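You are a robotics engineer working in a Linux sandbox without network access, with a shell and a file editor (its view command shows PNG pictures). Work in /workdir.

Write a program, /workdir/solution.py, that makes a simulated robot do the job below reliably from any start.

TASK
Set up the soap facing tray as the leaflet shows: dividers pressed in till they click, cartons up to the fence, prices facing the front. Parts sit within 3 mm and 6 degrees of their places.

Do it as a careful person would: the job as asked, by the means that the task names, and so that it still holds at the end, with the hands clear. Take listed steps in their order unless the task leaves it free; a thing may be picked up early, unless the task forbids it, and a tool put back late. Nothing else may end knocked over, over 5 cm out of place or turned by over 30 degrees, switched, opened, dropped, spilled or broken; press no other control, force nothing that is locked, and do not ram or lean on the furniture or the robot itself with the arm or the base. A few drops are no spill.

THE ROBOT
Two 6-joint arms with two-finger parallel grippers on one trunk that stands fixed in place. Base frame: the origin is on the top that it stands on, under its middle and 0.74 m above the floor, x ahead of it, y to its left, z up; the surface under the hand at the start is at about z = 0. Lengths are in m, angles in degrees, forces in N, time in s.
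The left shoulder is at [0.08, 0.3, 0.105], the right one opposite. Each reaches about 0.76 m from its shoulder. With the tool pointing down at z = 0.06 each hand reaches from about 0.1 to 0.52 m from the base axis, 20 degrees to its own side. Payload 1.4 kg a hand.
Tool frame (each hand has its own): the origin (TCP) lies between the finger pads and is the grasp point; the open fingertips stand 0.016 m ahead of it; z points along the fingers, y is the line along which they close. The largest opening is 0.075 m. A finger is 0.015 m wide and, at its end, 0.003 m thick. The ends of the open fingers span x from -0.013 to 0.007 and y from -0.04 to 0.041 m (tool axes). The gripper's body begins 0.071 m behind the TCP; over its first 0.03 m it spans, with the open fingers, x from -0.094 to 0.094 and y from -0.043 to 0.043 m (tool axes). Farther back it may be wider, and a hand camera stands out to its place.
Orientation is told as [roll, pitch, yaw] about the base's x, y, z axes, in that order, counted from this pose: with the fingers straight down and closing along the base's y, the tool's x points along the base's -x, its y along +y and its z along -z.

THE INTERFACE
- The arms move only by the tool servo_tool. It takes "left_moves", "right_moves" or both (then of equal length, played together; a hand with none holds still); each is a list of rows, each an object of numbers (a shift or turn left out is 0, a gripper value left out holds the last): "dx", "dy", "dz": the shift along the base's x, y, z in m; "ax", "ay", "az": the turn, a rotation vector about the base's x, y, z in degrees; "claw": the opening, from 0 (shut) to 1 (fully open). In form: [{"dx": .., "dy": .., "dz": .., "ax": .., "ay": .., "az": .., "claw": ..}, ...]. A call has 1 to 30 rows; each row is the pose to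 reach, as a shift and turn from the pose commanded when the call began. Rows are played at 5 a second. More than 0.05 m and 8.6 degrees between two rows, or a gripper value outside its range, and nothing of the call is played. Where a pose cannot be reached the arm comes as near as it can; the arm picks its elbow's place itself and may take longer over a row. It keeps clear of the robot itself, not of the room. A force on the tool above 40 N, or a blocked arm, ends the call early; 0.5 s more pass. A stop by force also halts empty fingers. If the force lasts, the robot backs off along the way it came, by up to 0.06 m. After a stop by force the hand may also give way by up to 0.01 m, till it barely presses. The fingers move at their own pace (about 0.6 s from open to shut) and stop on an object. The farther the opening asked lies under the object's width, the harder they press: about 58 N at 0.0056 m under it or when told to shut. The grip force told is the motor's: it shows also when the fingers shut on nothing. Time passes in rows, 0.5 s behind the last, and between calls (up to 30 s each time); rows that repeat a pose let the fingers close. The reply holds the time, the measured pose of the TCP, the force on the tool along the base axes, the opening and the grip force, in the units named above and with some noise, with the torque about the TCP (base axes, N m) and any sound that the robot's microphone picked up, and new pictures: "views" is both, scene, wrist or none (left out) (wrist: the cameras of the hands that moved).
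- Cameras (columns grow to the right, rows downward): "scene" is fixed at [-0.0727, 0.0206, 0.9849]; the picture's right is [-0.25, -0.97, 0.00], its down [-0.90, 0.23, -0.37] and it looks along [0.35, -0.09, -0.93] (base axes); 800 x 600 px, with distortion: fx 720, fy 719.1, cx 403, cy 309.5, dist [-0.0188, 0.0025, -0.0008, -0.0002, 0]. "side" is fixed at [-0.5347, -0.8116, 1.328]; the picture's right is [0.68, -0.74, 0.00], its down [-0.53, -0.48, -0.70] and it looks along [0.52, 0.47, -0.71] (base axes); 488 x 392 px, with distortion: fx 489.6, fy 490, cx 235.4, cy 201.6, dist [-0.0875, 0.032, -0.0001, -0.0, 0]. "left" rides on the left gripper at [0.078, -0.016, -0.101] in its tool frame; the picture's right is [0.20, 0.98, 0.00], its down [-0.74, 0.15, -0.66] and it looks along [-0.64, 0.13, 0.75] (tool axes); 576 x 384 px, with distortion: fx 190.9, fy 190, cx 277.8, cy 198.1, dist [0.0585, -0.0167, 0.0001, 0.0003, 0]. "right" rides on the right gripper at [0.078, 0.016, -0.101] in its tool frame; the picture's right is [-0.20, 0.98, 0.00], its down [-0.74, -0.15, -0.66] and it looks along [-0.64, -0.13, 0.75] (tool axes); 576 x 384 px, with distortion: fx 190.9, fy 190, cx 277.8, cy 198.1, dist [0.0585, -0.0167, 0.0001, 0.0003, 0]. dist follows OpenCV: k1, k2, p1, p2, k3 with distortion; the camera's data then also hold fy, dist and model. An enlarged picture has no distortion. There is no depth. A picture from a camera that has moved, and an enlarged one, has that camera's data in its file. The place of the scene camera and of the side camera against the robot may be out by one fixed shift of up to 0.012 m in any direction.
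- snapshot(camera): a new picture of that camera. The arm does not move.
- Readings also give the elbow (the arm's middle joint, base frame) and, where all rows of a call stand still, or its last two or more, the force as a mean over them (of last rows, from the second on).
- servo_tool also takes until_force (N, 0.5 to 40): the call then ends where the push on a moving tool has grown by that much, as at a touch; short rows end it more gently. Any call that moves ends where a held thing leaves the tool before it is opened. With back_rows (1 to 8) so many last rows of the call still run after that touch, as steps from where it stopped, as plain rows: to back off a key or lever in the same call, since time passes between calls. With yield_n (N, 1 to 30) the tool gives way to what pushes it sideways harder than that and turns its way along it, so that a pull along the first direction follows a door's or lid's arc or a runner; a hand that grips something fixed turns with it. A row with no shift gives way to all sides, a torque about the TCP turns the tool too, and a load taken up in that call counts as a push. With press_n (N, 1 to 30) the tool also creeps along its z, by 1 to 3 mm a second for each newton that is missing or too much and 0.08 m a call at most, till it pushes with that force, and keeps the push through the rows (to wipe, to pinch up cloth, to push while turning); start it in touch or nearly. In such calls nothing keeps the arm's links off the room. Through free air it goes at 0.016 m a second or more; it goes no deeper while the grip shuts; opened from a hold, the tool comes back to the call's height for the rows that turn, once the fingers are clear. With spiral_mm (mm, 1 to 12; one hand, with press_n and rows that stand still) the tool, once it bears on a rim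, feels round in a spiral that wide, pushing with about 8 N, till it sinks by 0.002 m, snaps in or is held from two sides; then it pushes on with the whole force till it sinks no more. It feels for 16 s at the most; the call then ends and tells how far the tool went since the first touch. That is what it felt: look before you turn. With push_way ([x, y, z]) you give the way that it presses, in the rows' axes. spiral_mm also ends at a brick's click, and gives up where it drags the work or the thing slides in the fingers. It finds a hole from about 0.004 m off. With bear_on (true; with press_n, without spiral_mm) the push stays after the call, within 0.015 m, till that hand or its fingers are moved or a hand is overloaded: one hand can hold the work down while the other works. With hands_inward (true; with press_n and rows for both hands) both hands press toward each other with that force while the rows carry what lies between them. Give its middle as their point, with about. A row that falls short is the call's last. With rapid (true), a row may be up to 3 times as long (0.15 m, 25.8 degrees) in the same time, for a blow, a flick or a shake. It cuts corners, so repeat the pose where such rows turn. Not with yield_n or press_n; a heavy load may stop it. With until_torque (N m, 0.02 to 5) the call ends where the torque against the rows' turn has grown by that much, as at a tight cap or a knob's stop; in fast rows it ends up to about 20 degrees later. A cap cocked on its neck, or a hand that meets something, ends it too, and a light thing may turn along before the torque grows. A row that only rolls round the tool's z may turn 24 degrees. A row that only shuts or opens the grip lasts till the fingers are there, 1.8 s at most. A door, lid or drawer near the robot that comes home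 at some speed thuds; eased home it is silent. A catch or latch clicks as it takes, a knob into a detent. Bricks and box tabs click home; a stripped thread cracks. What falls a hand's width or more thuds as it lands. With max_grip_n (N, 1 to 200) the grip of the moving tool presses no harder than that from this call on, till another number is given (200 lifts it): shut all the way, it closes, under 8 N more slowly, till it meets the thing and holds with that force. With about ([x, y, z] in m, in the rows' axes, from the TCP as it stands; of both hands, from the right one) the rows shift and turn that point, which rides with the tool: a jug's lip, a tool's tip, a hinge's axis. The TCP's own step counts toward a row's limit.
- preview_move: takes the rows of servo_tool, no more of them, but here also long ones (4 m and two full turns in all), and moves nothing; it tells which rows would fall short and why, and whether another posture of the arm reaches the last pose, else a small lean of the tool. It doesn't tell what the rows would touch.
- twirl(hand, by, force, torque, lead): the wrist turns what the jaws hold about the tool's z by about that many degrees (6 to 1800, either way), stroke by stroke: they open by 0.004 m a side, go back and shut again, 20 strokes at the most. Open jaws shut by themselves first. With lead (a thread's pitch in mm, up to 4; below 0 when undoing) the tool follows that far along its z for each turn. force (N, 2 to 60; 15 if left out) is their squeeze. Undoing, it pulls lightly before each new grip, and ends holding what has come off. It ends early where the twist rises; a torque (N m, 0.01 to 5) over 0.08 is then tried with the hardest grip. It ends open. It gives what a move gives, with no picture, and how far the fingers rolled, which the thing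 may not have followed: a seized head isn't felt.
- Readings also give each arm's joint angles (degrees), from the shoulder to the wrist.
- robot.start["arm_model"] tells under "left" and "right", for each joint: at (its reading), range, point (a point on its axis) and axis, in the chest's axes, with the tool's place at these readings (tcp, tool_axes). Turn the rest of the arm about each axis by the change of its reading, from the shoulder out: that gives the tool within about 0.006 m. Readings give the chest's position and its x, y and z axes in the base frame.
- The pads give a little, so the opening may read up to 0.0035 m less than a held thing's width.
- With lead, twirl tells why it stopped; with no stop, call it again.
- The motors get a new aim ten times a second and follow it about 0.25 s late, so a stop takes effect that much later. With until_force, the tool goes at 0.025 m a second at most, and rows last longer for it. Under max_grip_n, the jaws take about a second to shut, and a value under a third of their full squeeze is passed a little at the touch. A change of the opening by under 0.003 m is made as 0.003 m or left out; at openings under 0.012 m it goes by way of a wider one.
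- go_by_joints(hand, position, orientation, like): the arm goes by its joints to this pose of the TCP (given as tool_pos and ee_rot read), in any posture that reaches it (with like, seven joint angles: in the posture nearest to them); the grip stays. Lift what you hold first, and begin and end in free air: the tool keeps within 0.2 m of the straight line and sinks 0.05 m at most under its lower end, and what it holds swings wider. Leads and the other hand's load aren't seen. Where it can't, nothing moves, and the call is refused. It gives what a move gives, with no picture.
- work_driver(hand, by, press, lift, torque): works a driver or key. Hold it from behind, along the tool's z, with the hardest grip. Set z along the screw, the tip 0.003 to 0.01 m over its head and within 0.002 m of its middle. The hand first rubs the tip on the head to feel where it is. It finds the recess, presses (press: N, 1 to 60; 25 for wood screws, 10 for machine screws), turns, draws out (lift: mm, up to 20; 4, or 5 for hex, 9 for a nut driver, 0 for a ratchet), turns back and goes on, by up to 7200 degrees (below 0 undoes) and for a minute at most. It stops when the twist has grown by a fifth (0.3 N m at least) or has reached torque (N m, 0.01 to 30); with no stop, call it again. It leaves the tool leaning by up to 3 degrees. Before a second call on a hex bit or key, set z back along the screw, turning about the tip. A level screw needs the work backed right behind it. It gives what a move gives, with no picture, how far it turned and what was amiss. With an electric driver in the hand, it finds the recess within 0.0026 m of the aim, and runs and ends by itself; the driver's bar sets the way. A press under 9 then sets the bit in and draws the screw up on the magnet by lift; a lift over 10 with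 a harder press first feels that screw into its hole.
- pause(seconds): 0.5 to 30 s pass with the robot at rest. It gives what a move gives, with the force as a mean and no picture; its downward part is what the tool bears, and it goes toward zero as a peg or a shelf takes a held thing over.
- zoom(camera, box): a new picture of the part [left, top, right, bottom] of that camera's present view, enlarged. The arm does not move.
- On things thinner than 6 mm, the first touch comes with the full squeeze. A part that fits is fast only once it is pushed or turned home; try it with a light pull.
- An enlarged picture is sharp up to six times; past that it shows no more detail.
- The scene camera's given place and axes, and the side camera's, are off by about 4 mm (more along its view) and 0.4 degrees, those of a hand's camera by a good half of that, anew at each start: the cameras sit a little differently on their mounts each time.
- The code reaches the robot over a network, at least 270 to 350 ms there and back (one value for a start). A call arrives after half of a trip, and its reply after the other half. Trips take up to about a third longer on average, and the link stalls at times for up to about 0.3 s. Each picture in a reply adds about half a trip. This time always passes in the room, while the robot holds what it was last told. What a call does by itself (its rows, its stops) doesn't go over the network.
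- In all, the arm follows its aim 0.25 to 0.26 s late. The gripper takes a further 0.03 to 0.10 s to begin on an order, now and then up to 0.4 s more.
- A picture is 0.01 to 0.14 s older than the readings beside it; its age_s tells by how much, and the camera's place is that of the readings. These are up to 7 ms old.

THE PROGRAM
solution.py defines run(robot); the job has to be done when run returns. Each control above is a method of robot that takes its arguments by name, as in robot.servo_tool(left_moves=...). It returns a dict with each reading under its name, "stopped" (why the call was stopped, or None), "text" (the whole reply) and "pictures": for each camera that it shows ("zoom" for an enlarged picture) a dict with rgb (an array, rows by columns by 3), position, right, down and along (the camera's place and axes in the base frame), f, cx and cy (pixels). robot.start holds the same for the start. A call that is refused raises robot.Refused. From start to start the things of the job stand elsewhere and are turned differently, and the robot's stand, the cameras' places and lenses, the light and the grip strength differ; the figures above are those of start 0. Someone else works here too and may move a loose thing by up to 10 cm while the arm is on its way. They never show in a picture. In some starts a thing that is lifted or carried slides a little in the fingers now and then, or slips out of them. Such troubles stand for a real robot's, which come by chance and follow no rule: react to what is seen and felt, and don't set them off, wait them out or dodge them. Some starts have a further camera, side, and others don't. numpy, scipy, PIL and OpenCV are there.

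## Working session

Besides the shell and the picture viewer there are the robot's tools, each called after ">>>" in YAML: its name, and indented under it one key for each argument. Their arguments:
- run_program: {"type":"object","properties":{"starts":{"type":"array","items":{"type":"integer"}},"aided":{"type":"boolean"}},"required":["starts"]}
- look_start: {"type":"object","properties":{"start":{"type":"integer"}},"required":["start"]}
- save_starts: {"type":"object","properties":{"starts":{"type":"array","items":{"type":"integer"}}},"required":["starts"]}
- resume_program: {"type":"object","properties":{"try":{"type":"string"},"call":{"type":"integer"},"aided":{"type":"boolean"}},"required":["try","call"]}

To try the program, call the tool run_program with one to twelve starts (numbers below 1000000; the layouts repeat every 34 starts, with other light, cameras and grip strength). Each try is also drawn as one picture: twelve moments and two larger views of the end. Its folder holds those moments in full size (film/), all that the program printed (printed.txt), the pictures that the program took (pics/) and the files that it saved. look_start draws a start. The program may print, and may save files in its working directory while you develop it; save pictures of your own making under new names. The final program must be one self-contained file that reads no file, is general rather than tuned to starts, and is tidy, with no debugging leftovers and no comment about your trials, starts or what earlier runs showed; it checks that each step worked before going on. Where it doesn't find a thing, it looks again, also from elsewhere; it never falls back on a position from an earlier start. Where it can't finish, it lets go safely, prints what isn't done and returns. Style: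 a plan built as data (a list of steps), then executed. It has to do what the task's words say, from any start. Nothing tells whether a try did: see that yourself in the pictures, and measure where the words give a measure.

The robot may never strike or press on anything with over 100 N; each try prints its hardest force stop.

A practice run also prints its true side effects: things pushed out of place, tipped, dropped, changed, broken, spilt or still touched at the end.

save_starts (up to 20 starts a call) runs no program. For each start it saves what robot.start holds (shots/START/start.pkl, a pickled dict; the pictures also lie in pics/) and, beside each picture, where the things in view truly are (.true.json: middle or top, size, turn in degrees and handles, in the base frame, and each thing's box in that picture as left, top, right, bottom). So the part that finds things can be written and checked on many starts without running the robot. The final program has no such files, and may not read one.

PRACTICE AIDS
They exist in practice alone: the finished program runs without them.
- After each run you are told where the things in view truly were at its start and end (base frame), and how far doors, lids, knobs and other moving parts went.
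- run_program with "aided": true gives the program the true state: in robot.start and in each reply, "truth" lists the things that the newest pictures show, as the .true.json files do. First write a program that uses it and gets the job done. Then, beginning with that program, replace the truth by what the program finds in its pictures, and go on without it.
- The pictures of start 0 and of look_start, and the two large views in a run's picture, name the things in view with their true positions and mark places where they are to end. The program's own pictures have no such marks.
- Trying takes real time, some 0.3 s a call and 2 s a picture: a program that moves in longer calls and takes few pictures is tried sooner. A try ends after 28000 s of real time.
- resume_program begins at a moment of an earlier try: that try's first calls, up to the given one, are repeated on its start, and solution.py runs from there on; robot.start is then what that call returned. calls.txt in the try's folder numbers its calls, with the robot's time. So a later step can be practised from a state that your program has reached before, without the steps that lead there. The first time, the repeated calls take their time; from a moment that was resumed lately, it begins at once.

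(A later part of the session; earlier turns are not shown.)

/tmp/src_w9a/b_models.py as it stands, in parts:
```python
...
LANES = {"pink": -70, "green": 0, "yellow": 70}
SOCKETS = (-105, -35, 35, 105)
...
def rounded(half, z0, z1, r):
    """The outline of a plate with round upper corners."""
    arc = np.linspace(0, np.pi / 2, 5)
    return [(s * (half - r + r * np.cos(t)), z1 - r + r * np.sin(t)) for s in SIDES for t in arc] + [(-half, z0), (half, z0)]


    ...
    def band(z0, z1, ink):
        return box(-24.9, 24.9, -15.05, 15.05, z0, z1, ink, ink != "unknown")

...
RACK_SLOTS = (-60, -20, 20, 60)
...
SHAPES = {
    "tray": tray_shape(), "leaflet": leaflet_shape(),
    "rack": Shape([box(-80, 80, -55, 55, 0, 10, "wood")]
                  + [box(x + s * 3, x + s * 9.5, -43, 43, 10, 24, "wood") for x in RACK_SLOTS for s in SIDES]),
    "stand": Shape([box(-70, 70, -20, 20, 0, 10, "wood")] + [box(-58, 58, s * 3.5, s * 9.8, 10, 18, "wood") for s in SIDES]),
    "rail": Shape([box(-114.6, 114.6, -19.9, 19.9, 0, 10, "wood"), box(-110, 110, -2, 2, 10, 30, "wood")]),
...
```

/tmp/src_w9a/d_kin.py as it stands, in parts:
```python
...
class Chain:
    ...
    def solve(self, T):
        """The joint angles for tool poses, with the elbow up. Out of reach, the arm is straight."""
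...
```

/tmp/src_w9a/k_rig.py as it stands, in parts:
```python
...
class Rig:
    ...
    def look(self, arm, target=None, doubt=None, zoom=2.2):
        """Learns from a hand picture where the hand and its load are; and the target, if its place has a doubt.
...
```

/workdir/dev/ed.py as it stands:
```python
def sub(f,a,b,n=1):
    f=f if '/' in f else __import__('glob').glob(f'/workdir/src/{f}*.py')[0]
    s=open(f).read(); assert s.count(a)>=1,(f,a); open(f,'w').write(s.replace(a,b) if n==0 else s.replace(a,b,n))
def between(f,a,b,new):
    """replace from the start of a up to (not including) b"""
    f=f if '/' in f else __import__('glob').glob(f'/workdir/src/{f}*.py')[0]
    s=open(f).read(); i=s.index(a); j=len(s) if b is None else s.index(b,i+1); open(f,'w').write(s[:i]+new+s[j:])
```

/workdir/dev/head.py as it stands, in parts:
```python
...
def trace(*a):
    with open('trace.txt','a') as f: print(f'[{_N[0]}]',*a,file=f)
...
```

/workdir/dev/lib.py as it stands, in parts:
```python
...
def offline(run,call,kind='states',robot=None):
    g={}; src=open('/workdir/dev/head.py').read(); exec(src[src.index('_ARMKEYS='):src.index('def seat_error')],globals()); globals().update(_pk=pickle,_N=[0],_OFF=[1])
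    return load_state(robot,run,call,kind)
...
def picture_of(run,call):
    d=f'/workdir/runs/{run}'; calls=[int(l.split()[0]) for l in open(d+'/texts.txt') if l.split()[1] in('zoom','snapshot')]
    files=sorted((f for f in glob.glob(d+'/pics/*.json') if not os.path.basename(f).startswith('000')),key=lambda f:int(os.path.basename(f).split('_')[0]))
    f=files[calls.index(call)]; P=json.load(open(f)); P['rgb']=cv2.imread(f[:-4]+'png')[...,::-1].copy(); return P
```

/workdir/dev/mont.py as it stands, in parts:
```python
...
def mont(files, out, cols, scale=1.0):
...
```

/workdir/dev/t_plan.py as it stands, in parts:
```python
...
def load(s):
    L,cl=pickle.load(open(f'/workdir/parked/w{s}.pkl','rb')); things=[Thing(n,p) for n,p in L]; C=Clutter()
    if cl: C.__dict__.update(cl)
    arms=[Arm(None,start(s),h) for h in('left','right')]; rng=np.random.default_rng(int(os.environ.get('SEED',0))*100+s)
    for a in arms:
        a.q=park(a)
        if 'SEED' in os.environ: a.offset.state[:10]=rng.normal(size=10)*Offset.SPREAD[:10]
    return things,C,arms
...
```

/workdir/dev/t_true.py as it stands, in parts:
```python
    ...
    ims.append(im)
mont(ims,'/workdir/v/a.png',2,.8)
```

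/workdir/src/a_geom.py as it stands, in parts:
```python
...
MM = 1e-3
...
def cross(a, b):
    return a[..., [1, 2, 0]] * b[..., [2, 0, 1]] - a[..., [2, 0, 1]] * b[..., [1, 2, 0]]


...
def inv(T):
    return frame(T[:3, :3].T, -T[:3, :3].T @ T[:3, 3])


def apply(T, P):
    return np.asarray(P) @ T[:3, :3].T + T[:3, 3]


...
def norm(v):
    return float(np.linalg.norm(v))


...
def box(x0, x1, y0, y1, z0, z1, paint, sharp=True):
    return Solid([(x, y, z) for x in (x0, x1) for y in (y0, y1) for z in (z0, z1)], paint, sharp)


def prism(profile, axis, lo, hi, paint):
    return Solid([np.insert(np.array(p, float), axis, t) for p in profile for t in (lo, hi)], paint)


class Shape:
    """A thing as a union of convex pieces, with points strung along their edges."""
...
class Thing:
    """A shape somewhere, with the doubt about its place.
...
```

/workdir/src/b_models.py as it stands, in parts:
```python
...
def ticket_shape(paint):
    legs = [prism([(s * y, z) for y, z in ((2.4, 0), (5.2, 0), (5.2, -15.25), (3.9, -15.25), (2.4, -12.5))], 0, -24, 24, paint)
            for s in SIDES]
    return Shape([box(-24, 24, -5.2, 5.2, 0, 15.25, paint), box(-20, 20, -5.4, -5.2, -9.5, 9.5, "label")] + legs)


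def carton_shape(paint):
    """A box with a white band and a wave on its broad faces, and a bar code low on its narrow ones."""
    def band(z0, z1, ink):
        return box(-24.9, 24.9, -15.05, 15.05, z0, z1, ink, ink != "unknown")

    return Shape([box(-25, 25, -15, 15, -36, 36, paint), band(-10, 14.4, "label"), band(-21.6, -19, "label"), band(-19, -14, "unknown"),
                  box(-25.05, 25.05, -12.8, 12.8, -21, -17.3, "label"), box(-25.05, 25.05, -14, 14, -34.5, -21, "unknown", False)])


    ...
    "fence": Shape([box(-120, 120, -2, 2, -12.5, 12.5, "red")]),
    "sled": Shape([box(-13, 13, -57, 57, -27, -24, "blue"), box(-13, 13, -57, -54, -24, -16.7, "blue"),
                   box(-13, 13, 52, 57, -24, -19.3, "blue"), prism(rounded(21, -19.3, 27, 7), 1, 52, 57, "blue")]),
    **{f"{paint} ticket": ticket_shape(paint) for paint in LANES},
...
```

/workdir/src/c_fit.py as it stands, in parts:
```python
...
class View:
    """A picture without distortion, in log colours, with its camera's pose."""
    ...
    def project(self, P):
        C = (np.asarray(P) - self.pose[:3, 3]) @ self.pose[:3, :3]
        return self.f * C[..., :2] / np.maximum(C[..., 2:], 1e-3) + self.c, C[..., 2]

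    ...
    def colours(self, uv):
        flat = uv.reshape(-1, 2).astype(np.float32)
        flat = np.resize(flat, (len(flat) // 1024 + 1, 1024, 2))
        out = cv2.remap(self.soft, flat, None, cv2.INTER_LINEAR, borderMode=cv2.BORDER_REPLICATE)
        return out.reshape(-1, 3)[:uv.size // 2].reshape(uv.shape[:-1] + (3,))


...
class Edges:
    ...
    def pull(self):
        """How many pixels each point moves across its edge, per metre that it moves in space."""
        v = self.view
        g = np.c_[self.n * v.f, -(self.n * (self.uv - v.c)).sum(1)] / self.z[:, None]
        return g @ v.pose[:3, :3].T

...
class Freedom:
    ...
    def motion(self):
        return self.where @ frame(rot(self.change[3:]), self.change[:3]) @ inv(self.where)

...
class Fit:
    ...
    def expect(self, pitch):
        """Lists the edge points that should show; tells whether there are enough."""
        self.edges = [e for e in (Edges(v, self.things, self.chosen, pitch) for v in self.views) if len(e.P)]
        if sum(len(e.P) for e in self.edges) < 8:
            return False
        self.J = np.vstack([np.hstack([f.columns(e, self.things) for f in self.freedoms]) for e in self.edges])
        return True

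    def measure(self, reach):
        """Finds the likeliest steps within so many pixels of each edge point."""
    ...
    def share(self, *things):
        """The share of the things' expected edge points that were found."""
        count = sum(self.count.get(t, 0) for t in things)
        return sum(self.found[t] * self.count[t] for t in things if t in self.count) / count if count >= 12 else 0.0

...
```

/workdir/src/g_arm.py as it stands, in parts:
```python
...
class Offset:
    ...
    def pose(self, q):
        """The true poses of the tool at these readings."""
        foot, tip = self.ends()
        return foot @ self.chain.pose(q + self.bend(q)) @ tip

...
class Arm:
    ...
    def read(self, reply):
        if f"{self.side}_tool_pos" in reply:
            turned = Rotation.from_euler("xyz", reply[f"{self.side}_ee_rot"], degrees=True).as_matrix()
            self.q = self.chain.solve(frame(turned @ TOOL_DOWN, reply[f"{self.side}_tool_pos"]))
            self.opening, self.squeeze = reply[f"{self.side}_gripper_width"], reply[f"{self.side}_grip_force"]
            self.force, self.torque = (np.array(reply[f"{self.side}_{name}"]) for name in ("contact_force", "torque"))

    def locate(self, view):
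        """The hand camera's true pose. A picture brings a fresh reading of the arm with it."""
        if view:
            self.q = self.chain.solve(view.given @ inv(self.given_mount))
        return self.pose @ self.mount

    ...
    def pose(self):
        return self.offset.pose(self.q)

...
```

```bash
cd /workdir; cat > /tmp/q.py <<'EOF'
import re,glob,sys,collections,numpy as np
np.set_printoptions(linewidth=200,suppress=True,precision=1)
R=collections.defaultdict(list)
for d in sorted(glob.glob('/workdir/runs/01[68]*')+glob.glob('/workdir/runs/02[1-9]*')):
    T=open(d+'/trace.txt').read().split('=====')
    for t in T[1:]:
        L=t.split('\n'); kind=L[0].split("'")[1].split()[-1]
        r=[l for l in L if '] route' in l]
        if not r or ' last' not in r[0] or 'SLID' in t or 'TROUBLE' in t: continue
        G=re.findall(r"\('(\w+)', (\[\[.*?\]\])\)",r[0]); g=G[-1]; y,z=np.array(eval(g[1])[:2]); x=np.cross(y,z)
        looks=[l for l in L if ' look ' in l and 'grip [' in l and 'est-true' in l and 'OK' in l and ' part ' not in l]
        if not looks or len(G)>1: continue
        l=looks[-1]; e=np.array(l.split('est-true [')[1].split(']')[0].split(),float); gr=np.array(l.split('grip [')[1].split(']')[0].split(),float)
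        if kind=='ticket' and 0: continue
        R[kind,'inplace' if 'in place' in r[0] else '',int(np.argmax(abs(y)))].append(np.r_[e@x*(1 if kind not in('divider','carton','fence') else np.nan),e@z,gr,e])
for k in sorted(R):
    a=np.array(R[k]); print(k,len(a),'est-true along tool x,z',a[:,:2].mean(0),'| grip change',a[:,2:8].mean(0),'sd',a[:,2:8].std(0),'| rms e',np.sqrt((a[:,8:]**2).mean(0)))
EOF
python3 /tmp/q.py; grep -n " look " runs/022_start2/trace.txt | sed -n 22,34p | cut -c1-250;  grep -n "at grasp" runs/022_start2/trace.txt | head -12
```

```text
('carton', '', 0) 27 est-true along tool x,z [nan 0.1] | grip change [ 0.3 -0.1 -0.5 -0.   0.   0.2] sd [0.8 0.2 0.9 0.4 0.5 0.3] | rms e [0.6 1.6 0.9]
('carton', '', 1) 2 est-true along tool x,z [nan 0.1] | grip change [ 0.   0.   0.   0.1 -0.3 -0.1] sd [0.5 0.3 0.1 0.3 0.1 0.2] | rms e [1.7 1.6 1.1]
('carton', 'inplace', 0) 2 est-true along tool x,z [nan 0.8] | grip change [-0.7 -0.2  0.5 -0.1  0.1  0.2] sd [0.5 0.1 0.  0.1 0.1 0.2] | rms e [0.4 0.2 0.9]
('carton', 'inplace', 1) 2 est-true along tool x,z [nan 1.1] | grip change [-0.   0.   0.2 -0.1  0.  -0.1] sd [0.5 0.  0.1 0.2 0.5 0.3] | rms e [1.7 0.9 1.5]
('divider', '', 0) 15 est-true along tool x,z [nan 0.6] | grip change [ 0.1  0.1 -0.1  0.2 -0.3  0.1] sd [0.5 0.2 0.2 0.3 0.3 0.2] | rms e [0.3 0.7 1. ]
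('fence', '', 1) 7 est-true along tool x,z [nan  1.] | grip change [ 0.   0.   0.1  0.2 -0.3  0.1] sd [0.1 0.2 0.1 0.2 0.3 0.2] | rms e [0.4 0.6 1.1]
('sled', '', 0) 13 est-true along tool x,z [-1.6  0.6] | grip change [-0.4 -0.  -0.2 -0.1  1.  -0.3] sd [0.7 0.1 0.7 0.2 0.8 0.5] | rms e [0.5 1.8 0.6]
('sled', '', 1) 7 est-true along tool x,z [-0.4  0.4] | grip change [ 0.6 -0.1 -0.4  0.   0.3 -0.1] sd [0.5 0.2 0.6 0.4 0.1 0.3] | rms e [1.  0.4 0.8]
('ticket', '', 0) 3 est-true along tool x,z [-0.5  0.1] | grip change [-0.3 -0.1  0.8 -0.1 -0.5  0.2] sd [0.2 0.  0.6 0.3 0.6 0.3] | rms e [1.1 0.4 0.7]
('ticket', '', 1) 1 est-true along tool x,z [ 1.3 -0.5] | grip change [-2.9 -0.1  3.1  0.  -3.4  0. ] sd [0. 0. 0. 0. 0. 0.] | rms e [1.2 0.1 0.7]
128:[132] look l OK tra:0.77/365 rac:0.78/926 rai:0.71/156 div:0.75/115 hand [-0.2 -0.2  0.1 -0.1  0.  -0.1] part [-0.4 -0.2 -0.1 -1.   0.3 -0.1] 
135:[140] look l OK div:0.73/106 sle:0.98/127 div:0.79/121 fen:0.99/164 tra:0.78/1134 div:0.74/53 hand [ 0.4  0.8 -0.2 -0.  -0.1  0.1] grip [-0.5  0.2 -0.2  0.1  0.2  0.1] 
138:[143] look l OK div:0.73/129 sle:0.82/74 div:0.71/125 fen:0.86/96 tra:0.76/1255 div:0.82/60 hand [-1.  -1.1 -0.2 -0.1  0.1 -0.3] grip [ 0.5  0.3 -0.1  0.1 -0.5  0.2] 
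143:[146] look l OK div:0.73/128 sle:0.81/76 div:0.77/126 fen:0.91/120 tra:0.75/1240 div:0.82/60 hand [-0.1  0.8 -0.7  0.   0.1  0.1] grip [ 0.3  0.3 -0.1  0.1 -0.3  0.2] 
155:[160] look l OK sle:0.74/325 sle:1.00/73 sle:0.97/187 hand [-0.8 -0.   1.  -0.1  0.1  0. ] part [-0.3 -0.4 -0.3  0.1 -0.1 -0.1]  true [-199.3   79.9   27. ] tilt 0 est-true [ 0.  -0.8 -0.3]
156:[162] look l OK sle:0.86/274 sle:0.97/86 sle:0.94/182 hand [-0.5 -0.  -1.1 -0.1  0.2  0. ] part [ 0.   0.  -0.2  0.  -0.  -0. ]  true [-199.3   79.9   27. ] tilt 0 est-true [ 0.  -0.8 -0.5]
164:[171] look l OK div:1.00/72 div:0.98/87 div:0.72/144 fen:0.96/122 tra:0.86/784 sle:0.78/172 hand [ 0.6  0.  -0.6 -0.   0.   0. ] grip [-0.8 -0.1  1.2  0.   1.3  0.3]  true [ 69.4 -24.9 132. ] tilt 1 est-true [1.  2.5 0.1]
167:[174] look l OK div:0.67/144 div:0.99/95 div:0.66/114 fen:0.89/100 tra:0.74/714 sle:0.76/186 hand [-0.2  0.3 -0.5  0.  -0.  -0. ] grip [-0.3 -0.   0.8  0.1  2.1  0.4]  true [ 68.4 -22.9  49. ] tilt 1 est-true [1.4 1.6 0.6]
174:[179] look l OK div:0.99/94 div:0.63/145 div:0.67/91 fen:0.92/94 tra:0.71/685 sle:0.76/186 hand [-0.3 -0.1 -1.4  0.   0.1 -0.1] grip [-0.9  0.1  1.3  0.2  2.1  0.8]  true [ 71.3 -19.9  42. ] tilt 2 est-true [0.3 2.3 0.9]
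196:[201] look l OK sle:0.96/239 sle:0.92/161 hand [-1.1  0.4  0.8 -0.   0.2  0.1] part [-0.5 -1.  -0.1  0.1 -0.  -0. ]  true [-288.5   92.5   27. ] tilt 0 est-true [ 0.9 -1.  -0.1]
197:[203] look l OK sle:0.95/212 sle:0.92/168 hand [-0.1 -1.9 -1.2 -0.   0.1 -0.2] part [ 0.2  0.7  0.  -0.  -0.1  0. ]  true [-288.5   92.5   27. ] tilt 0 est-true [ 0.2 -0.8 -0. ]
205:[212] look l OK div:0.98/88 div:1.00/69 sle:0.78/137 fen:0.94/143 tra:0.70/571 sle:0.73/184 hand [-0.  -0.4 -1.1  0.   0.1  0. ] grip [-0.8 -0.1  0.3  0.   1.2 -1.5]  true [ -0.7 -21.  131. ] tilt 1 est-true [1.5 1.3 0.5]
208:[215] look l OK div:0.67/154 div:0.72/111 sle:0.79/185 fen:0.96/143 tra:0.67/686 sle:0.62/191 hand [-0.5 -0.4  0.4 -0.1 -0.1 -0.2] grip [-0.2 -0.1 -0.2 -0.   1.7 -1.4]  true [ -1.7 -22.   48. ] tilt 1 est-true [1.2 0.8 0.9]
48:[41] at grasp [-1.3  0.7  0.6 -1.3  3.6  2.7]
73:[71] at grasp [-1.  -0.3 -0.9  0.8 -4.8  0.5]
101:[102] at grasp [ 0.5  0.8  0.3 -2.5 -1.6  3.7]
132:[135] at grasp [ 0.2 -0.3 -0.8  3.   1.1 -7.7]
161:[166] at grasp [  0.3  -0.   -0.7   3.1   4.8 -10.5]
202:[207] at grasp [ -2.2  -0.1  -2.3 -13.3  -1.4   0.3]
253:[255] at grasp [-1.8 -0.1 -3.  11.1  1.1 11.6]
293:[292] at grasp [ 1.1 -0.2  1.  -4.5 -0.8  0.7]
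326:[327] at grasp [ 1.4  0.4  0.1  0.5 -5.2 -3.2]
350:[357] at grasp [-1.7  0.1 -1.3 -5.1 21.  11.6]
390:[392] at grasp [ 0.2  0.6 -0.5 -0.2 -5.5  2. ]
441:[443] at grasp [ 1.1  0.5 -0.2  1.1 -0.3  3. ]
```

```bash
cd /workdir; export OMP_NUM_THREADS=1; cat > dev/t_shape.py <<'EOF'
"""t_shape.py kind runs... : least squares for the faces of a part, from the residuals of the hand looks"""
from fake import *
kind=sys.argv[1]
near=lambda a,b: np.abs(a-b*MM)<.05*MM
def faces(p):
    x,y,z=p.T; o=np.zeros(len(p)); sx=np.sign(x); sy=np.sign(y)
    if kind=='sled': return dict(tongue_w=np.c_[sx*near(abs(x),13),o,o],pad_w=np.c_[sx*(abs(x)>13.5*MM),o,o],pad_front=np.c_[o,near(y,52),o],pad_back=np.c_[o,near(y,57),o],pad_top=np.c_[o,o,z>19*MM],pad_low=np.c_[o,o,near(z,-19.3)],tongue_top=np.c_[o,o,near(z,-24)],lip_top=np.c_[o,o,near(z,-16.7)],lip_back=np.c_[o,near(y,-54),o],lip_front=np.c_[o,near(y,-57),o])
    if kind=='carton': return dict(w=np.c_[sx*(abs(x)>24.8*MM),o,o],d=np.c_[o,sy*(abs(y)>14.9*MM),o],top=np.c_[o,o,near(z,36)],band_top=np.c_[o,o,near(z,14.4)],band_low=np.c_[o,o,near(z,-10)],wave_low=np.c_[o,o,near(z,-21.6)],code_top=np.c_[o,o,near(z,-17.3)],code_w=np.c_[o,sy*near(abs(y),12.8),o])
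    if kind=='ticket': return dict(w=np.c_[sx*near(abs(x),24),o,o],d=np.c_[o,sy*(abs(y)>5.1*MM),o],top=np.c_[o,o,near(z,15.25)],low=np.c_[o,o,near(z,-15.25)],lab_w=np.c_[sx*near(abs(x),20),o,o],lab_top=np.c_[o,o,near(z,9.5)],lab_low=np.c_[o,o,near(z,-9.5)],slot=np.c_[o,sy*near(abs(y),2.4),o],slot_top=np.c_[o,o,near(z,0)])
names=list(faces(np.zeros((1,3)))); m=len(names)+1; acc={}
F=Fit; keep=[]
class Fit(F):
    def __init__(s,*a,**k): F.__init__(s,*a,**k); keep.append(s)
for run in sys.argv[2:]:
    for f in sorted(glob.glob(f'/workdir/runs/{run}/cases/*.pkl')):
        call=int(os.path.basename(f)[:-4]); S=pickle.load(open(f,'rb')); k=S['arms'][S['arm']]['load']; k=S['target'] if k is None else k
        if k is None or kind not in S['things'][k][0] or S['things'][k][3]: continue
        J=offline(run,call,'cases',robot=Replay); arm=J.arms[J.S['arm']]
        arm.offset.expect(arm.q)
        try: V=View(picture_of(run,call))
        except ValueError: continue
        V.pose=arm.locate(V); arm.camera.close_up=lambda *a,**k: V; J.check_grip=lambda *a: 1; del keep[:]
        J.look(arm,None if S['target'] is None else J.world.things[S['target']],S['doubt'],S['zoom']); fit=keep[0]
        if not hasattr(fit,'edges') or not fit.edges or fit.share(J.world.things[k])<.55: continue
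        things=fit.things; val=fit.value
        if not fit.expect(3): continue
        fit.measure(3); e=fit.edges[0]; spot,w=fit.peaks; w=w*np.exp(-.5*(spot/1.5)**2); r=(w*spot).sum(1)/(w.sum(1)+1e-9); g=fit.trust*w.sum(1)/(w.sum(1)+.15)
        line=np.cumsum(e.first); g=g/(1+np.bincount(line)[line]/8)/.5**2
        Jp=np.zeros((len(r),m)); pull=e.pull()
        for i in set(e.who):
            t=things[i]; q=e.who==i
            if t.kind==kind:
                for j,d in enumerate(faces(apply(inv(t.pose),e.P[q])).values()): Jp[q,j]=(pull[q]*(d@t.pose[:3,:3].T)).sum(1)*MM
        Jp[:,-1]=np.sign(e.step[:,0])*(abs(e.step[:,0])>.5)
        A=np.c_[fit.J,Jp]; N=A.T@(A*g[:,None]); b=A.T@(g*r); n=fit.J.shape[1]; N[:n,:n]+=np.eye(n); b[:n]-=val
        K=np.linalg.solve(N[:n,:n],N[:n,n:]).T
        for key in (run,'held' if arm.load else 'rest','all'):
            a=acc.setdefault(key,[np.eye(m),np.zeros(m),0]); a[0]+=N[n:,n:]-K@N[:n,n:]; a[1]+=b[n:]-K@b[:n]; a[2]+=1
print(names+['px towards bright'])
for key,(N,b,c) in acc.items(): print(f'{key:11}',c,np.linalg.solve(N,b))
print('sd',np.sqrt(np.diag(np.linalg.inv(acc['all'][0]))))
EOF
(python3 dev/t_shape.py sled 022_start9 022_start2 021_start1 018_start7 018_start5 > /tmp/a.txt 2>&1 & python3 dev/t_shape.py carton 022_start9 022_start2 021_start1 018_start5 > /tmp/b.txt 2>&1; wait); python3 dev/t_shape.py ticket 022_start9 022_start2 021_start1 018_start5 >> /tmp/b.txt 2>&1; cat /tmp/a.txt /tmp/b.txt
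```

```text
Traceback (most recent call last):
  File "/workdir/dev/t_shape.py", line 23, in <module>
    J.look(arm,None if S['target'] is None else J.world.things[S['target']],S['doubt'],S['zoom']); fit=keep[0]
                                                                                                       ~~~~^^^
IndexError: list index out of range
Traceback (most recent call last):
  File "/workdir/dev/t_shape.py", line 23, in <module>
    J.look(arm,None if S['target'] is None else J.world.things[S['target']],S['doubt'],S['zoom']); fit=keep[0]
                                                                                                       ~~~~^^^
IndexError: list index out of range
Traceback (most recent call last):
  File "/workdir/dev/t_shape.py", line 23, in <module>
    J.look(arm,None if S['target'] is None else J.world.things[S['target']],S['doubt'],S['zoom']); fit=keep[0]
                                                                                                       ~~~~^^^
IndexError: list index out of range
```

```bash
cd /workdir; export OMP_NUM_THREADS=1; python3 - <<'EOF'
s=open('/workdir/dev/t_shape.py').read()
s=s.replace("""F=Fit; keep=[]
class Fit(F):
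    def __init__(s,*a,**k): F.__init__(s,*a,**k); keep.append(s)""","""F=Fit.__init__; keep=[]
def init(s,*a,**k): F(s,*a,**k); keep.append(s)
Fit.__init__=init""")
open('/workdir/dev/t_shape.py','w').write(s)
EOF
(python3 dev/t_shape.py sled 022_start9 022_start2 021_start1 018_start7 018_start5 > /tmp/a.txt 2>&1 & python3 dev/t_shape.py carton 022_start9 022_start2 021_start1 018_start5 > /tmp/b.txt 2>&1; wait); python3 dev/t_shape.py ticket 022_start9 022_start2 021_start1 018_start5 >> /tmp/b.txt 2>&1; cat /tmp/a.txt /tmp/b.txt
```

```text
['tongue_w', 'pad_w', 'pad_front', 'pad_back', 'pad_top', 'pad_low', 'tongue_top', 'lip_top', 'lip_back', 'lip_front', 'px towards bright']
022_start9  35 [ 0.08 -0.35  0.31  0.27 -0.39  0.11 -0.56 -0.07 -0.42  0.   -0.03]
rest        46 [-0.1  -0.34  0.1  -0.13 -0.46  0.53 -0.59 -0.07 -0.45 -0.14 -0.02]
all         109 [ 0.01 -0.31  0.12 -0.08 -0.43  0.34 -0.51  0.01 -0.57 -0.23  0.01]
held        63 [ 0.09 -0.32  0.15 -0.03 -0.32  0.28 -0.34  0.21 -0.55 -0.15  0.02]
022_start2  17 [ 0.01 -0.2  -0.03 -0.21 -0.69  0.26 -0.51 -0.27 -0.5  -0.57  0.12]
021_start1  17 [-0.06 -0.37  0.28 -0.01 -0.5   0.36 -0.56  0.06 -0.33  0.06  0.05]
018_start7  20 [-0.08 -0.33 -0.15 -0.43 -0.41  0.39 -0.6  -0.15 -1.07 -0.74  0.01]
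018_start5  20 [ 0.03 -0.28  0.12 -0.01 -0.22  0.59 -0.36  0.17 -0.22  0.26 -0.02]
sd [0.01 0.01 0.05 0.05 0.03 0.03 0.02 0.03 0.06 0.06 0.  ]
['w', 'd', 'top', 'band_top', 'band_low', 'wave_low', 'code_top', 'code_w', 'px towards bright']
022_start9  44 [-0.05 -0.01  0.14  0.53  1.12  0.98  1.07 -0.43  0.18]
held        104 [ 0.07  0.1   0.05  0.15  0.87  0.85  0.52 -0.11  0.19]
all         183 [-0.03  0.    0.13  0.21  0.93  0.87  0.92 -0.44  0.15]
rest        79 [-0.12 -0.08  0.14  0.17  0.95  0.88  1.02 -0.57  0.09]
022_start2  42 [-0.01 -0.04  0.15  0.01  0.79  0.74  0.62 -0.51  0.1 ]
021_start1  61 [ 0.01  0.01  0.19  0.1   0.88  0.84  0.9  -0.34  0.19]
018_start5  36 [-0.07  0.08 -0.06  0.25  0.96  0.9   0.65 -0.66  0.12]
sd [0.01 0.01 0.02 0.02 0.02 0.02 0.11 0.04 0.  ]
['w', 'd', 'top', 'low', 'lab_w', 'lab_top', 'lab_low', 'slot', 'slot_top', 'px towards bright']
022_start9  18 [ 0.07  0.01 -0.45  0.03  0.24 -0.56 -0.83 -0.21  0.04  0.1 ]
rest        57 [ 0.09 -0.08 -0.59 -0.15  0.22 -0.67 -0.91 -0.38 -0.11  0.04]
all         109 [ 0.1  -0.01 -0.41  0.13  0.25 -0.48 -0.72 -0.12 -0.08  0.09]
held        52 [ 0.1   0.05 -0.31  0.41  0.28 -0.38 -0.58 -0.06 -0.11  0.13]
022_start2  29 [ 0.06 -0.06 -0.23  0.05  0.19 -0.27 -0.48 -0.09 -0.    0.12]
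021_start1  37 [ 0.16  0.03 -0.46  0.29  0.31 -0.58 -0.82 -0.19 -0.1   0.08]
018_start5  25 [ 0.02 -0.04 -0.51 -0.02  0.2  -0.49 -0.66 -0.08 -0.11  0.05]
sd [0.01 0.01 0.04 0.05 0.01 0.05 0.05 0.02 0.06 0.  ]
```

```bash
cd /workdir; export OMP_NUM_THREADS=1; cat > /tmp/p.py <<'EOF'
import sys; sys.path.insert(0,'/workdir/dev')
from ed import *
sub('b_','''Shape([box(-13, 13, -57, 57, -27, -24, "blue"), box(-13, 13, -57, -54, -24, -16.7, "blue"),
                   box(-13, 13, 52, 57, -24, -19.3, "blue"), prism(rounded(21, -19.3, 27, 7), 1, 52, 57, "blue")])''','''Shape([box(-13, 13, -57.2, 57, -27, -24.5, "blue"), box(-13, 13, -57.2, -54.6, -24.5, -16.7, "blue"),
                   box(-13, 13, 52.1, 57, -24.5, -19, "blue"), prism(rounded(20.7, -19, 26.6, 7), 1, 52.1, 57, "blue")])''')
sub('b_','band(-10, 14.4, "label"), band(-21.6, -19, "label"), band(-19, -14, "unknown")','band(-9.1, 14.6, "label"), band(-20.7, -18.1, "label"), band(-18.1, -13.1, "unknown")')
sub('b_','box(-25.05, 25.05, -12.8, 12.8, -21, -17.3, "label")','box(-25.05, 25.05, -12.4, 12.4, -21, -16.4, "label")')
sub('b_','''((2.4, 0), (5.2, 0), (5.2, -15.25), (3.9, -15.25), (2.4, -12.5))], 0, -24, 24, paint)''','''((2.3, 0), (5.2, 0), (5.2, -15.15), (3.9, -15.15), (2.3, -12.5))], 0, -24.1, 24.1, paint)''')
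sub('b_','box(-24, 24, -5.2, 5.2, 0, 15.25, paint), box(-20, 20, -5.4, -5.2, -9.5, 9.5, "label")','box(-24.1, 24.1, -5.2, 5.2, 0, 14.85, paint), box(-20.25, 20.25, -5.4, -5.2, -10.2, 9, "label")')
EOF
python3 /tmp/p.py; cat > dev/t_shape.py <<'EOF'
"""t_shape.py out runs... : least squares for the faces of all shapes, from the residuals of the hand looks"""
from fake import *
def fold(kind,p):
    """mirror coordinates: values, and the way each grows"""
    p=p/MM; s=np.ones_like(p); p=p.copy()
    if kind in('rack','tray'):
        c=np.array(RACK_SLOTS if kind=='rack' else SOCKETS+tuple(LANES.values())); k=np.abs(p[:,:1]-c).argmin(1)
        if kind=='tray':
            ks=np.abs(p[:,:1]-np.array(SOCKETS)); kl=np.abs(p[:,:1]-np.array(list(LANES.values()))); rep=(ks.min(1)<6.5)|((kl.min(1)<20.7)&(kl.min(1)>13.7))
            k=np.where(ks.min(1)<6.5,ks.argmin(1),4+kl.argmin(1))
        else: rep=np.abs(p[:,0]-c[k])<9.6
        p[:,0]-=np.where(rep,c[k],0)
    for a in (0,1)[:1+(kind not in('tray','sled','ticket'))]: s[:,a]=np.sign(p[:,a]); p[:,a]=abs(p[:,a])
    return np.round(p,2),s
KINDS={Thing(n,np.eye(4)).kind:sh for n,sh in SHAPES.items() if n!='leaflet'}; IX={}
for kind,sh in KINDS.items():
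    p,_=fold(kind,sh.corners)
    for a in range(3):
        for v in np.unique(p[:,a]): IX[kind,a,float(v)]=len(IX)
m=len(IX)+1; F=Fit.__init__; keep=[]
def init(s,*a,**k): F(s,*a,**k); keep.append(s)
Fit.__init__=init
acc={}
for run in sys.argv[2:]:
    for f in sorted(glob.glob(f'/workdir/runs/{run}/cases/*.pkl')):
        call=int(os.path.basename(f)[:-4]); S=pickle.load(open(f,'rb'))
        if any(t[3] for t in S['things']): continue
        J=offline(run,call,'cases',robot=Replay); arm=J.arms[J.S['arm']]
        arm.offset.expect(arm.q)
        try: V=View(picture_of(run,call))
        except ValueError: continue
        V.pose=arm.locate(V); arm.camera.close_up=lambda *a,**k: V; J.check_grip=lambda *a: 1; del keep[:]
        undo=Fit.undo; J.look(arm,None if S['target'] is None else J.world.things[S['target']],S['doubt'],S['zoom']); fit=keep[0]
        if not hasattr(fit,'edges') or not fit.edges: continue
        fit.undo()
        for fr in fit.freedoms:
            for mem in fr.members: mem.pose=fr.motion()@mem.pose
        things=fit.things; val=fit.value; fit.chosen=[t for t in fit.chosen if fit.share(t)>.55]
        if not fit.chosen or not fit.expect(3): continue
        fit.measure(3); e=fit.edges[0]; spot,w=fit.peaks; w=w*np.exp(-.5*(spot/1.5)**2); r=(w*spot).sum(1)/(w.sum(1)+1e-9); g=fit.trust*w.sum(1)/(w.sum(1)+.15)
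        line=np.cumsum(e.first); g=g/(1+np.bincount(line)[line]/8)/.5**2
        Jp=np.zeros((len(r),m)); pull=e.pull()
        for i in set(e.who):
            t=things[i]; q=np.flatnonzero(e.who==i); p,s=fold(t.kind,apply(inv(t.pose),e.P[q])); loc=(pull[q]@t.pose[:3,:3])*s*MM
            for a in range(3):
                for n,v,x in zip(q,p[:,a],loc[:,a]):
                    j=IX.get((t.kind,a,float(v)))
                    if j is not None: Jp[n,j]=x
        Jp[:,-1]=np.sign(e.step[:,0])*(abs(e.step[:,0])>.5)
        A=np.c_[fit.J,Jp]; N=A.T@(A*g[:,None]); b=A.T@(g*r); n=fit.J.shape[1]; N[:n,:n]+=np.eye(n); b[:n]-=val
        K=np.linalg.solve(N[:n,:n],N[:n,n:]).T
        a=acc.setdefault(run,[np.zeros((m,m)),np.zeros(m),0]); a[0]+=N[n:,n:]-K@N[:n,n:]; a[1]+=b[n:]-K@b[:n]; a[2]+=1
pickle.dump((IX,acc),open(f'/tmp/shape_{sys.argv[1]}.pkl','wb'))
EOF
cat > dev/t_shape2.py <<'EOF'
import pickle,glob,numpy as np
acc={}
for f in glob.glob('/tmp/shape_*.pkl'): IX,a=pickle.load(open(f,'rb')); acc.update(a)
m=len(IX)+1; P=np.eye(m)*40; N=sum(a[0] for a in acc.values())+P; x=np.linalg.solve(N,sum(a[1] for a in acc.values())); sd=np.sqrt(np.diag(np.linalg.inv(N)))
each=np.array([np.linalg.solve(a[0]+P/3,a[1]) for a in acc.values()]); print({k:a[2] for k,a in acc.items()},'px',x[-1].round(2))
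for (kind,a,v),j in IX.items():
    if sd[j]<.08 and abs(x[j])>.12: print(f'{kind:8}{"xyz"[a]} {v:8} {x[j]:6.2f} ±{sd[j]:.2f}',each[:,j].round(1))
EOF
rm -f /tmp/shape_*; (python3 dev/t_shape.py a 022_start9 022_start2 018_start7 > /tmp/a.txt 2>&1 & python3 dev/t_shape.py b 021_start1 018_start5 021_start2 > /tmp/b.txt 2>&1; wait); cat /tmp/a.txt /tmp/b.txt; python3 dev/t_shape2.py
```

```text
{'021_start1': 162, '018_start5': 121, '021_start2': 108, '022_start9': 155, '022_start2': 118, '018_start7': 75} px 0.13
tray    x    13.75   0.18 ±0.00 [0.2 0.2 0.2 0.2 0.1 0.2]
tray    x   111.85  -0.19 ±0.01 [-0.2 -0.2 -0.3 -0.2 -0.2 -0.2]
tray    x   120.55   0.16 ±0.01 [0.1 0.2 0.1 0.2 0.1 0.2]
tray    y    -61.7   0.18 ±0.01 [0.1 0.1 0.1 0.2 0.1 0.2]
tray    y    -55.8   0.19 ±0.01 [0.1 0.2 0.2 0.2 0.1 0.4]
tray    y   -53.25   0.37 ±0.02 [0.3 0.3 0.4 0.4 0.3 0.1]
tray    y   -45.55   0.12 ±0.02 [ 0.1  0.1  0.1  0.2  0.1 -0.1]
tray    y    -44.2   0.29 ±0.02 [ 0.3  0.2  0.1  0.4  0.1 -0.1]
tray    y    -43.9   0.17 ±0.02 [ 0.2  0.2  0.1  0.1  0.2 -0.1]
tray    y    -43.4   0.17 ±0.01 [0.1 0.1 0.1 0.2 0.1 0.2]
tray    y    -27.4   0.14 ±0.01 [0.1 0.1 0.1 0.2 0.1 0.1]
tray    y    32.75   0.19 ±0.02 [0.1 0.2 0.1 0.3 0.1 0.1]
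tray    y     60.3   0.13 ±0.02 [ 0.   0.1  0.   0.2 -0.1  0.2]
tray    z      1.0   1.22 ±0.02 [1.1 1.4 1.4 1.1 1.3 1.1]
tray    z     10.0   0.15 ±0.01 [ 0.1  0.2  0.2  0.2  0.2 -0.1]
tray    z     15.0  -0.27 ±0.04 [-0.2 -0.1 -0.3 -0.3 -0.3 -0.4]
tray    z     21.7   0.58 ±0.02 [0.3 0.9 0.5 0.7 0.6 0.6]
tray    z     29.5   0.22 ±0.03 [ 0.2 -0.   0.5  0.2  0.3  0.7]
tray    z     31.9   0.21 ±0.01 [ 0.2  0.2  0.3  0.2  0.3 -0.1]
rack    x      3.0  -0.12 ±0.01 [-0.2 -0.2 -0.1 -0.2 -0.1  0.1]
rack    y     55.0  -0.13 ±0.01 [-0.1 -0.2 -0.4 -0.  -0.3 -0. ]
rack    z      0.0   0.67 ±0.06 [ 0.6  0.5 -0.7  0.2  0.4  0.8]
rack    z     10.0   0.37 ±0.06 [0.3 0.2 0.6 0.2 0.3 0.2]
rack    z     24.0   0.24 ±0.05 [ 0.2 -0.   0.5  0.2  0.2  0. ]
stand   x     58.0   0.32 ±0.04 [0.3 0.4 0.3 0.5 0.2 0.2]
stand   y      3.5  -0.39 ±0.03 [-0.4 -0.6 -0.2 -0.9 -0.2  0.1]
stand   y     20.0   0.17 ±0.02 [-0.2  0.2  0.4  0.2  0.4  0.2]
stand   z      0.0   0.57 ±0.08 [0.4 0.5 0.6 0.9 0.5 0.2]
stand   z     10.0  -0.26 ±0.07 [-0.2 -0.3 -0.3 -0.3 -0.4 -0.3]
rail    y      2.0   0.26 ±0.02 [0.1 0.4 0.4 0.2 0.4 0.2]
rail    z     30.0  -0.57 ±0.07 [-0.2 -0.5 -0.4 -0.1 -0.4 -0.7]
divider y     41.9   0.23 ±0.06 [0.4 0.3 0.1 0.1 0.1 0.1]
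divider y    44.93   0.23 ±0.02 [0.1 0.3 0.2 0.2 0.3 0.4]
divider y     46.0  -0.32 ±0.01 [-0.3 -0.4 -0.3 -0.4 -0.3 -0.3]
divider z    -23.0  -0.44 ±0.02 [-0.7 -0.2 -0.5 -0.  -1.1 -0.3]
divider z     18.9  -0.17 ±0.07 [-0.2 -0.3 -0.1  0.  -0.1 -0. ]
fence   x    120.0  -0.65 ±0.05 [-0.5 -0.8 -0.4 -0.8 -0.5 -0.8]
fence   z    -12.5   0.62 ±0.06 [0.5 0.5 0.4 1.  0.4 0.4]
fence   z     12.5  -0.46 ±0.05 [-0.4 -0.6 -0.5 -0.5 -0.5 -0.6]
sled    y    -57.2   0.36 ±0.02 [0.2 0.4 0.1 0.6 0.2 0.3]
sled    y    -54.6   0.49 ±0.02 [0.3 0.6 0.4 0.6 0.4 0.3]
sled    y     52.1   0.23 ±0.03 [0.  0.2 0.3 0.4 0.  0.1]
sled    y     57.0   0.23 ±0.03 [-0.   0.2  0.3  0.5  0.   0. ]
sled    z    -27.0   0.60 ±0.02 [0.6 0.4 0.8 0.8 0.7 0.6]
sled    z    -24.5   0.32 ±0.02 [0.4 0.2 0.5 0.2 0.3 0.3]
sled    z    -19.0   0.41 ±0.02 [0.5 0.5 0.1 0.4 0.4 0.6]
sled    z    -16.7   0.38 ±0.02 [0.6 0.1 0.3 0.4 0.3 0.2]
sled    z     19.6   0.23 ±0.07 [0.1 0.1 0.4 0.2 0.2 0.3]
sled    z    24.55  -0.19 ±0.02 [-0.2 -0.2 -0.  -0.4 -0.3 -0. ]
sled    z     26.6   0.23 ±0.01 [0.4 0.2 0.2 0.2 0.2 0.2]
ticket  y     -2.3   0.15 ±0.03 [ 0.1  0.2 -0.   0.3  0.1  0.4]
ticket  y      3.9  -0.45 ±0.06 [-0.1 -0.3 -0.7 -0.  -0.5 -0.5]
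ticket  y      5.2  -0.15 ±0.02 [-0.1 -0.3 -0.2  0.  -0.2 -0.2]
ticket  z   -15.15   0.63 ±0.03 [0.6 0.5 0.4 0.6 0.6 0.6]
ticket  z    -12.5   0.75 ±0.06 [0.1 0.7 0.7 0.2 1.  0.2]
ticket  z    -10.2   0.21 ±0.03 [0.1 0.  0.2 0.1 0.3 0.1]
ticket  z      0.0   0.20 ±0.04 [0.1 0.1 0.1 0.1 0.1 0.1]
ticket  z      9.0   0.27 ±0.03 [0.2 0.1 0.1 0.2 0.3 0.2]
ticket  z    14.85   0.18 ±0.03 [ 0.1 -0.  -0.   0.1  0.3  0. ]
carton  y     12.4  -0.17 ±0.02 [-0.2 -0.2 -0.2 -0.1 -0.1 -0.2]
carton  z    -36.0  -0.40 ±0.05 [-0.1 -0.5 -0.8 -0.5 -0.6 -0.6]
carton  z    -16.4   2.55 ±0.07 [2.  2.3 2.1 2.3 2.3 2. ]
carton  z     14.6  -0.13 ±0.03 [-0.  -0.2 -0.4 -0.1 -0.2 -0.4]
```

```bash
cd /workdir; export OMP_NUM_THREADS=1; cat > /tmp/q.py <<'EOF'
import sys; sys.path.insert(0,'/workdir/dev')
from fake import *
run='022_start9'
TT=pickle.load(open(f'/workdir/runs/{run}/cases/821.truth','rb')) if os.path.exists(f'/workdir/runs/{run}/cases/821.truth') else pickle.load(open(sorted(glob.glob(f'/workdir/runs/{run}/cases/8*.truth'))[0],'rb'))
TT=TT.get('things',TT) if isinstance(TT,dict) else TT
for t in TT: print({k:t[k] for k in('name','size','foot_top_z')})
# rectified faces of cartons
faces={0:[],1:[]}
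for run in ('022_start9','021_start1','022_start2'):
  for f in sorted(glob.glob(f'/workdir/runs/{run}/cases/*.pkl')):
    call=int(os.path.basename(f)[:-4]); S=pickle.load(open(f,'rb')); k=S['target']
    if k is None or 'carton' not in S['things'][k][0] or S['things'][k][3]: continue
    J=offline(run,call,'cases',robot=Replay); arm=J.arms[J.S['arm']]; arm.offset.expect(arm.q); V=View(picture_of(run,call)); V.pose=arm.locate(V); arm.camera.close_up=lambda *a,**k: V
    t=J.world.things[k]; J.look(arm,t,S['doubt'],S['zoom']); eye=apply(inv(t.pose),V.pose[:3,3])
    for a in (0,1):
        s=np.sign(eye[a]); q=(abs(eye[a])-(.025,.015)[a])/norm(eye)/norm(eye)
        g=np.mgrid[40:-40:-.125,-28:28:.125].transpose(1,2,0); P=np.zeros(g.shape[:2]+(3,)); P[...,2]=g[...,0]; P[...,1-a]=g[...,1]; P[...,a]=s*(25,15)[a]
        im=V.colours(V.project(apply(t.pose,P*MM))[0])[...,::-1].clip(0,255).astype(np.uint8).copy()
        for z in range(-35,40,5): cv2.line(im,(0,(40-z)*8),(14,(40-z)*8),(0,0,255)); cv2.putText(im,str(z),(16,(40-z)*8+4),0,.4,(0,0,255))
        faces[a].append((q,call,im))
mont([f[2] for f in sorted(faces[0],key=lambda f:-f[0])[:2]+sorted(faces[1],key=lambda f:-f[0])[:2]],'/workdir/v/a.png',4,.9)
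EOF
python3 /tmp/q.py a b
```

```text
{'name': 'facing tray base', 'size': [0.25, 0.135, 0.032], 'foot_top_z': [0.0, 0.032]}
{'name': 'pull sled', 'size': [0.042, 0.114, 0.054], 'foot_top_z': [0.01, 0.064]}
{'name': 'pull sled', 'size': [0.042, 0.114, 0.054], 'foot_top_z': [0.01, 0.064]}
{'name': 'pull sled', 'size': [0.042, 0.114, 0.054], 'foot_top_z': [0.01, 0.064]}
{'name': 'front fence', 'size': [0.24, 0.004, 0.025], 'foot_top_z': [0.015, 0.04]}
{'name': 'pink price ticket', 'size': [0.048, 0.01, 0.031], 'foot_top_z': [0.024, 0.055]}
{'name': 'pink soap carton', 'size': [0.05, 0.03, 0.072], 'foot_top_z': [0.0, 0.072]}
{'name': 'pink soap carton', 'size': [0.05, 0.03, 0.072], 'foot_top_z': [0.0, 0.072]}
{'name': 'green price ticket', 'size': [0.048, 0.01, 0.031], 'foot_top_z': [0.024, 0.055]}
{'name': 'green soap carton', 'size': [0.05, 0.03, 0.072], 'foot_top_z': [0.0, 0.072]}
{'name': 'green soap carton', 'size': [0.05, 0.03, 0.072], 'foot_top_z': [0.0, 0.072]}
{'name': 'yellow price ticket', 'size': [0.048, 0.01, 0.031], 'foot_top_z': [0.024, 0.055]}
{'name': 'yellow soap carton', 'size': [0.05, 0.03, 0.072], 'foot_top_z': [0.0, 0.072]}
{'name': 'yellow soap carton', 'size': [0.05, 0.03, 0.072], 'foot_top_z': [0.0, 0.072]}
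{'name': 'lane divider', 'size': [0.004, 0.092, 0.046], 'foot_top_z': [0.01, 0.056]}
{'name': 'lane divider', 'size': [0.004, 0.092, 0.046], 'foot_top_z': [0.01, 0.056]}
```

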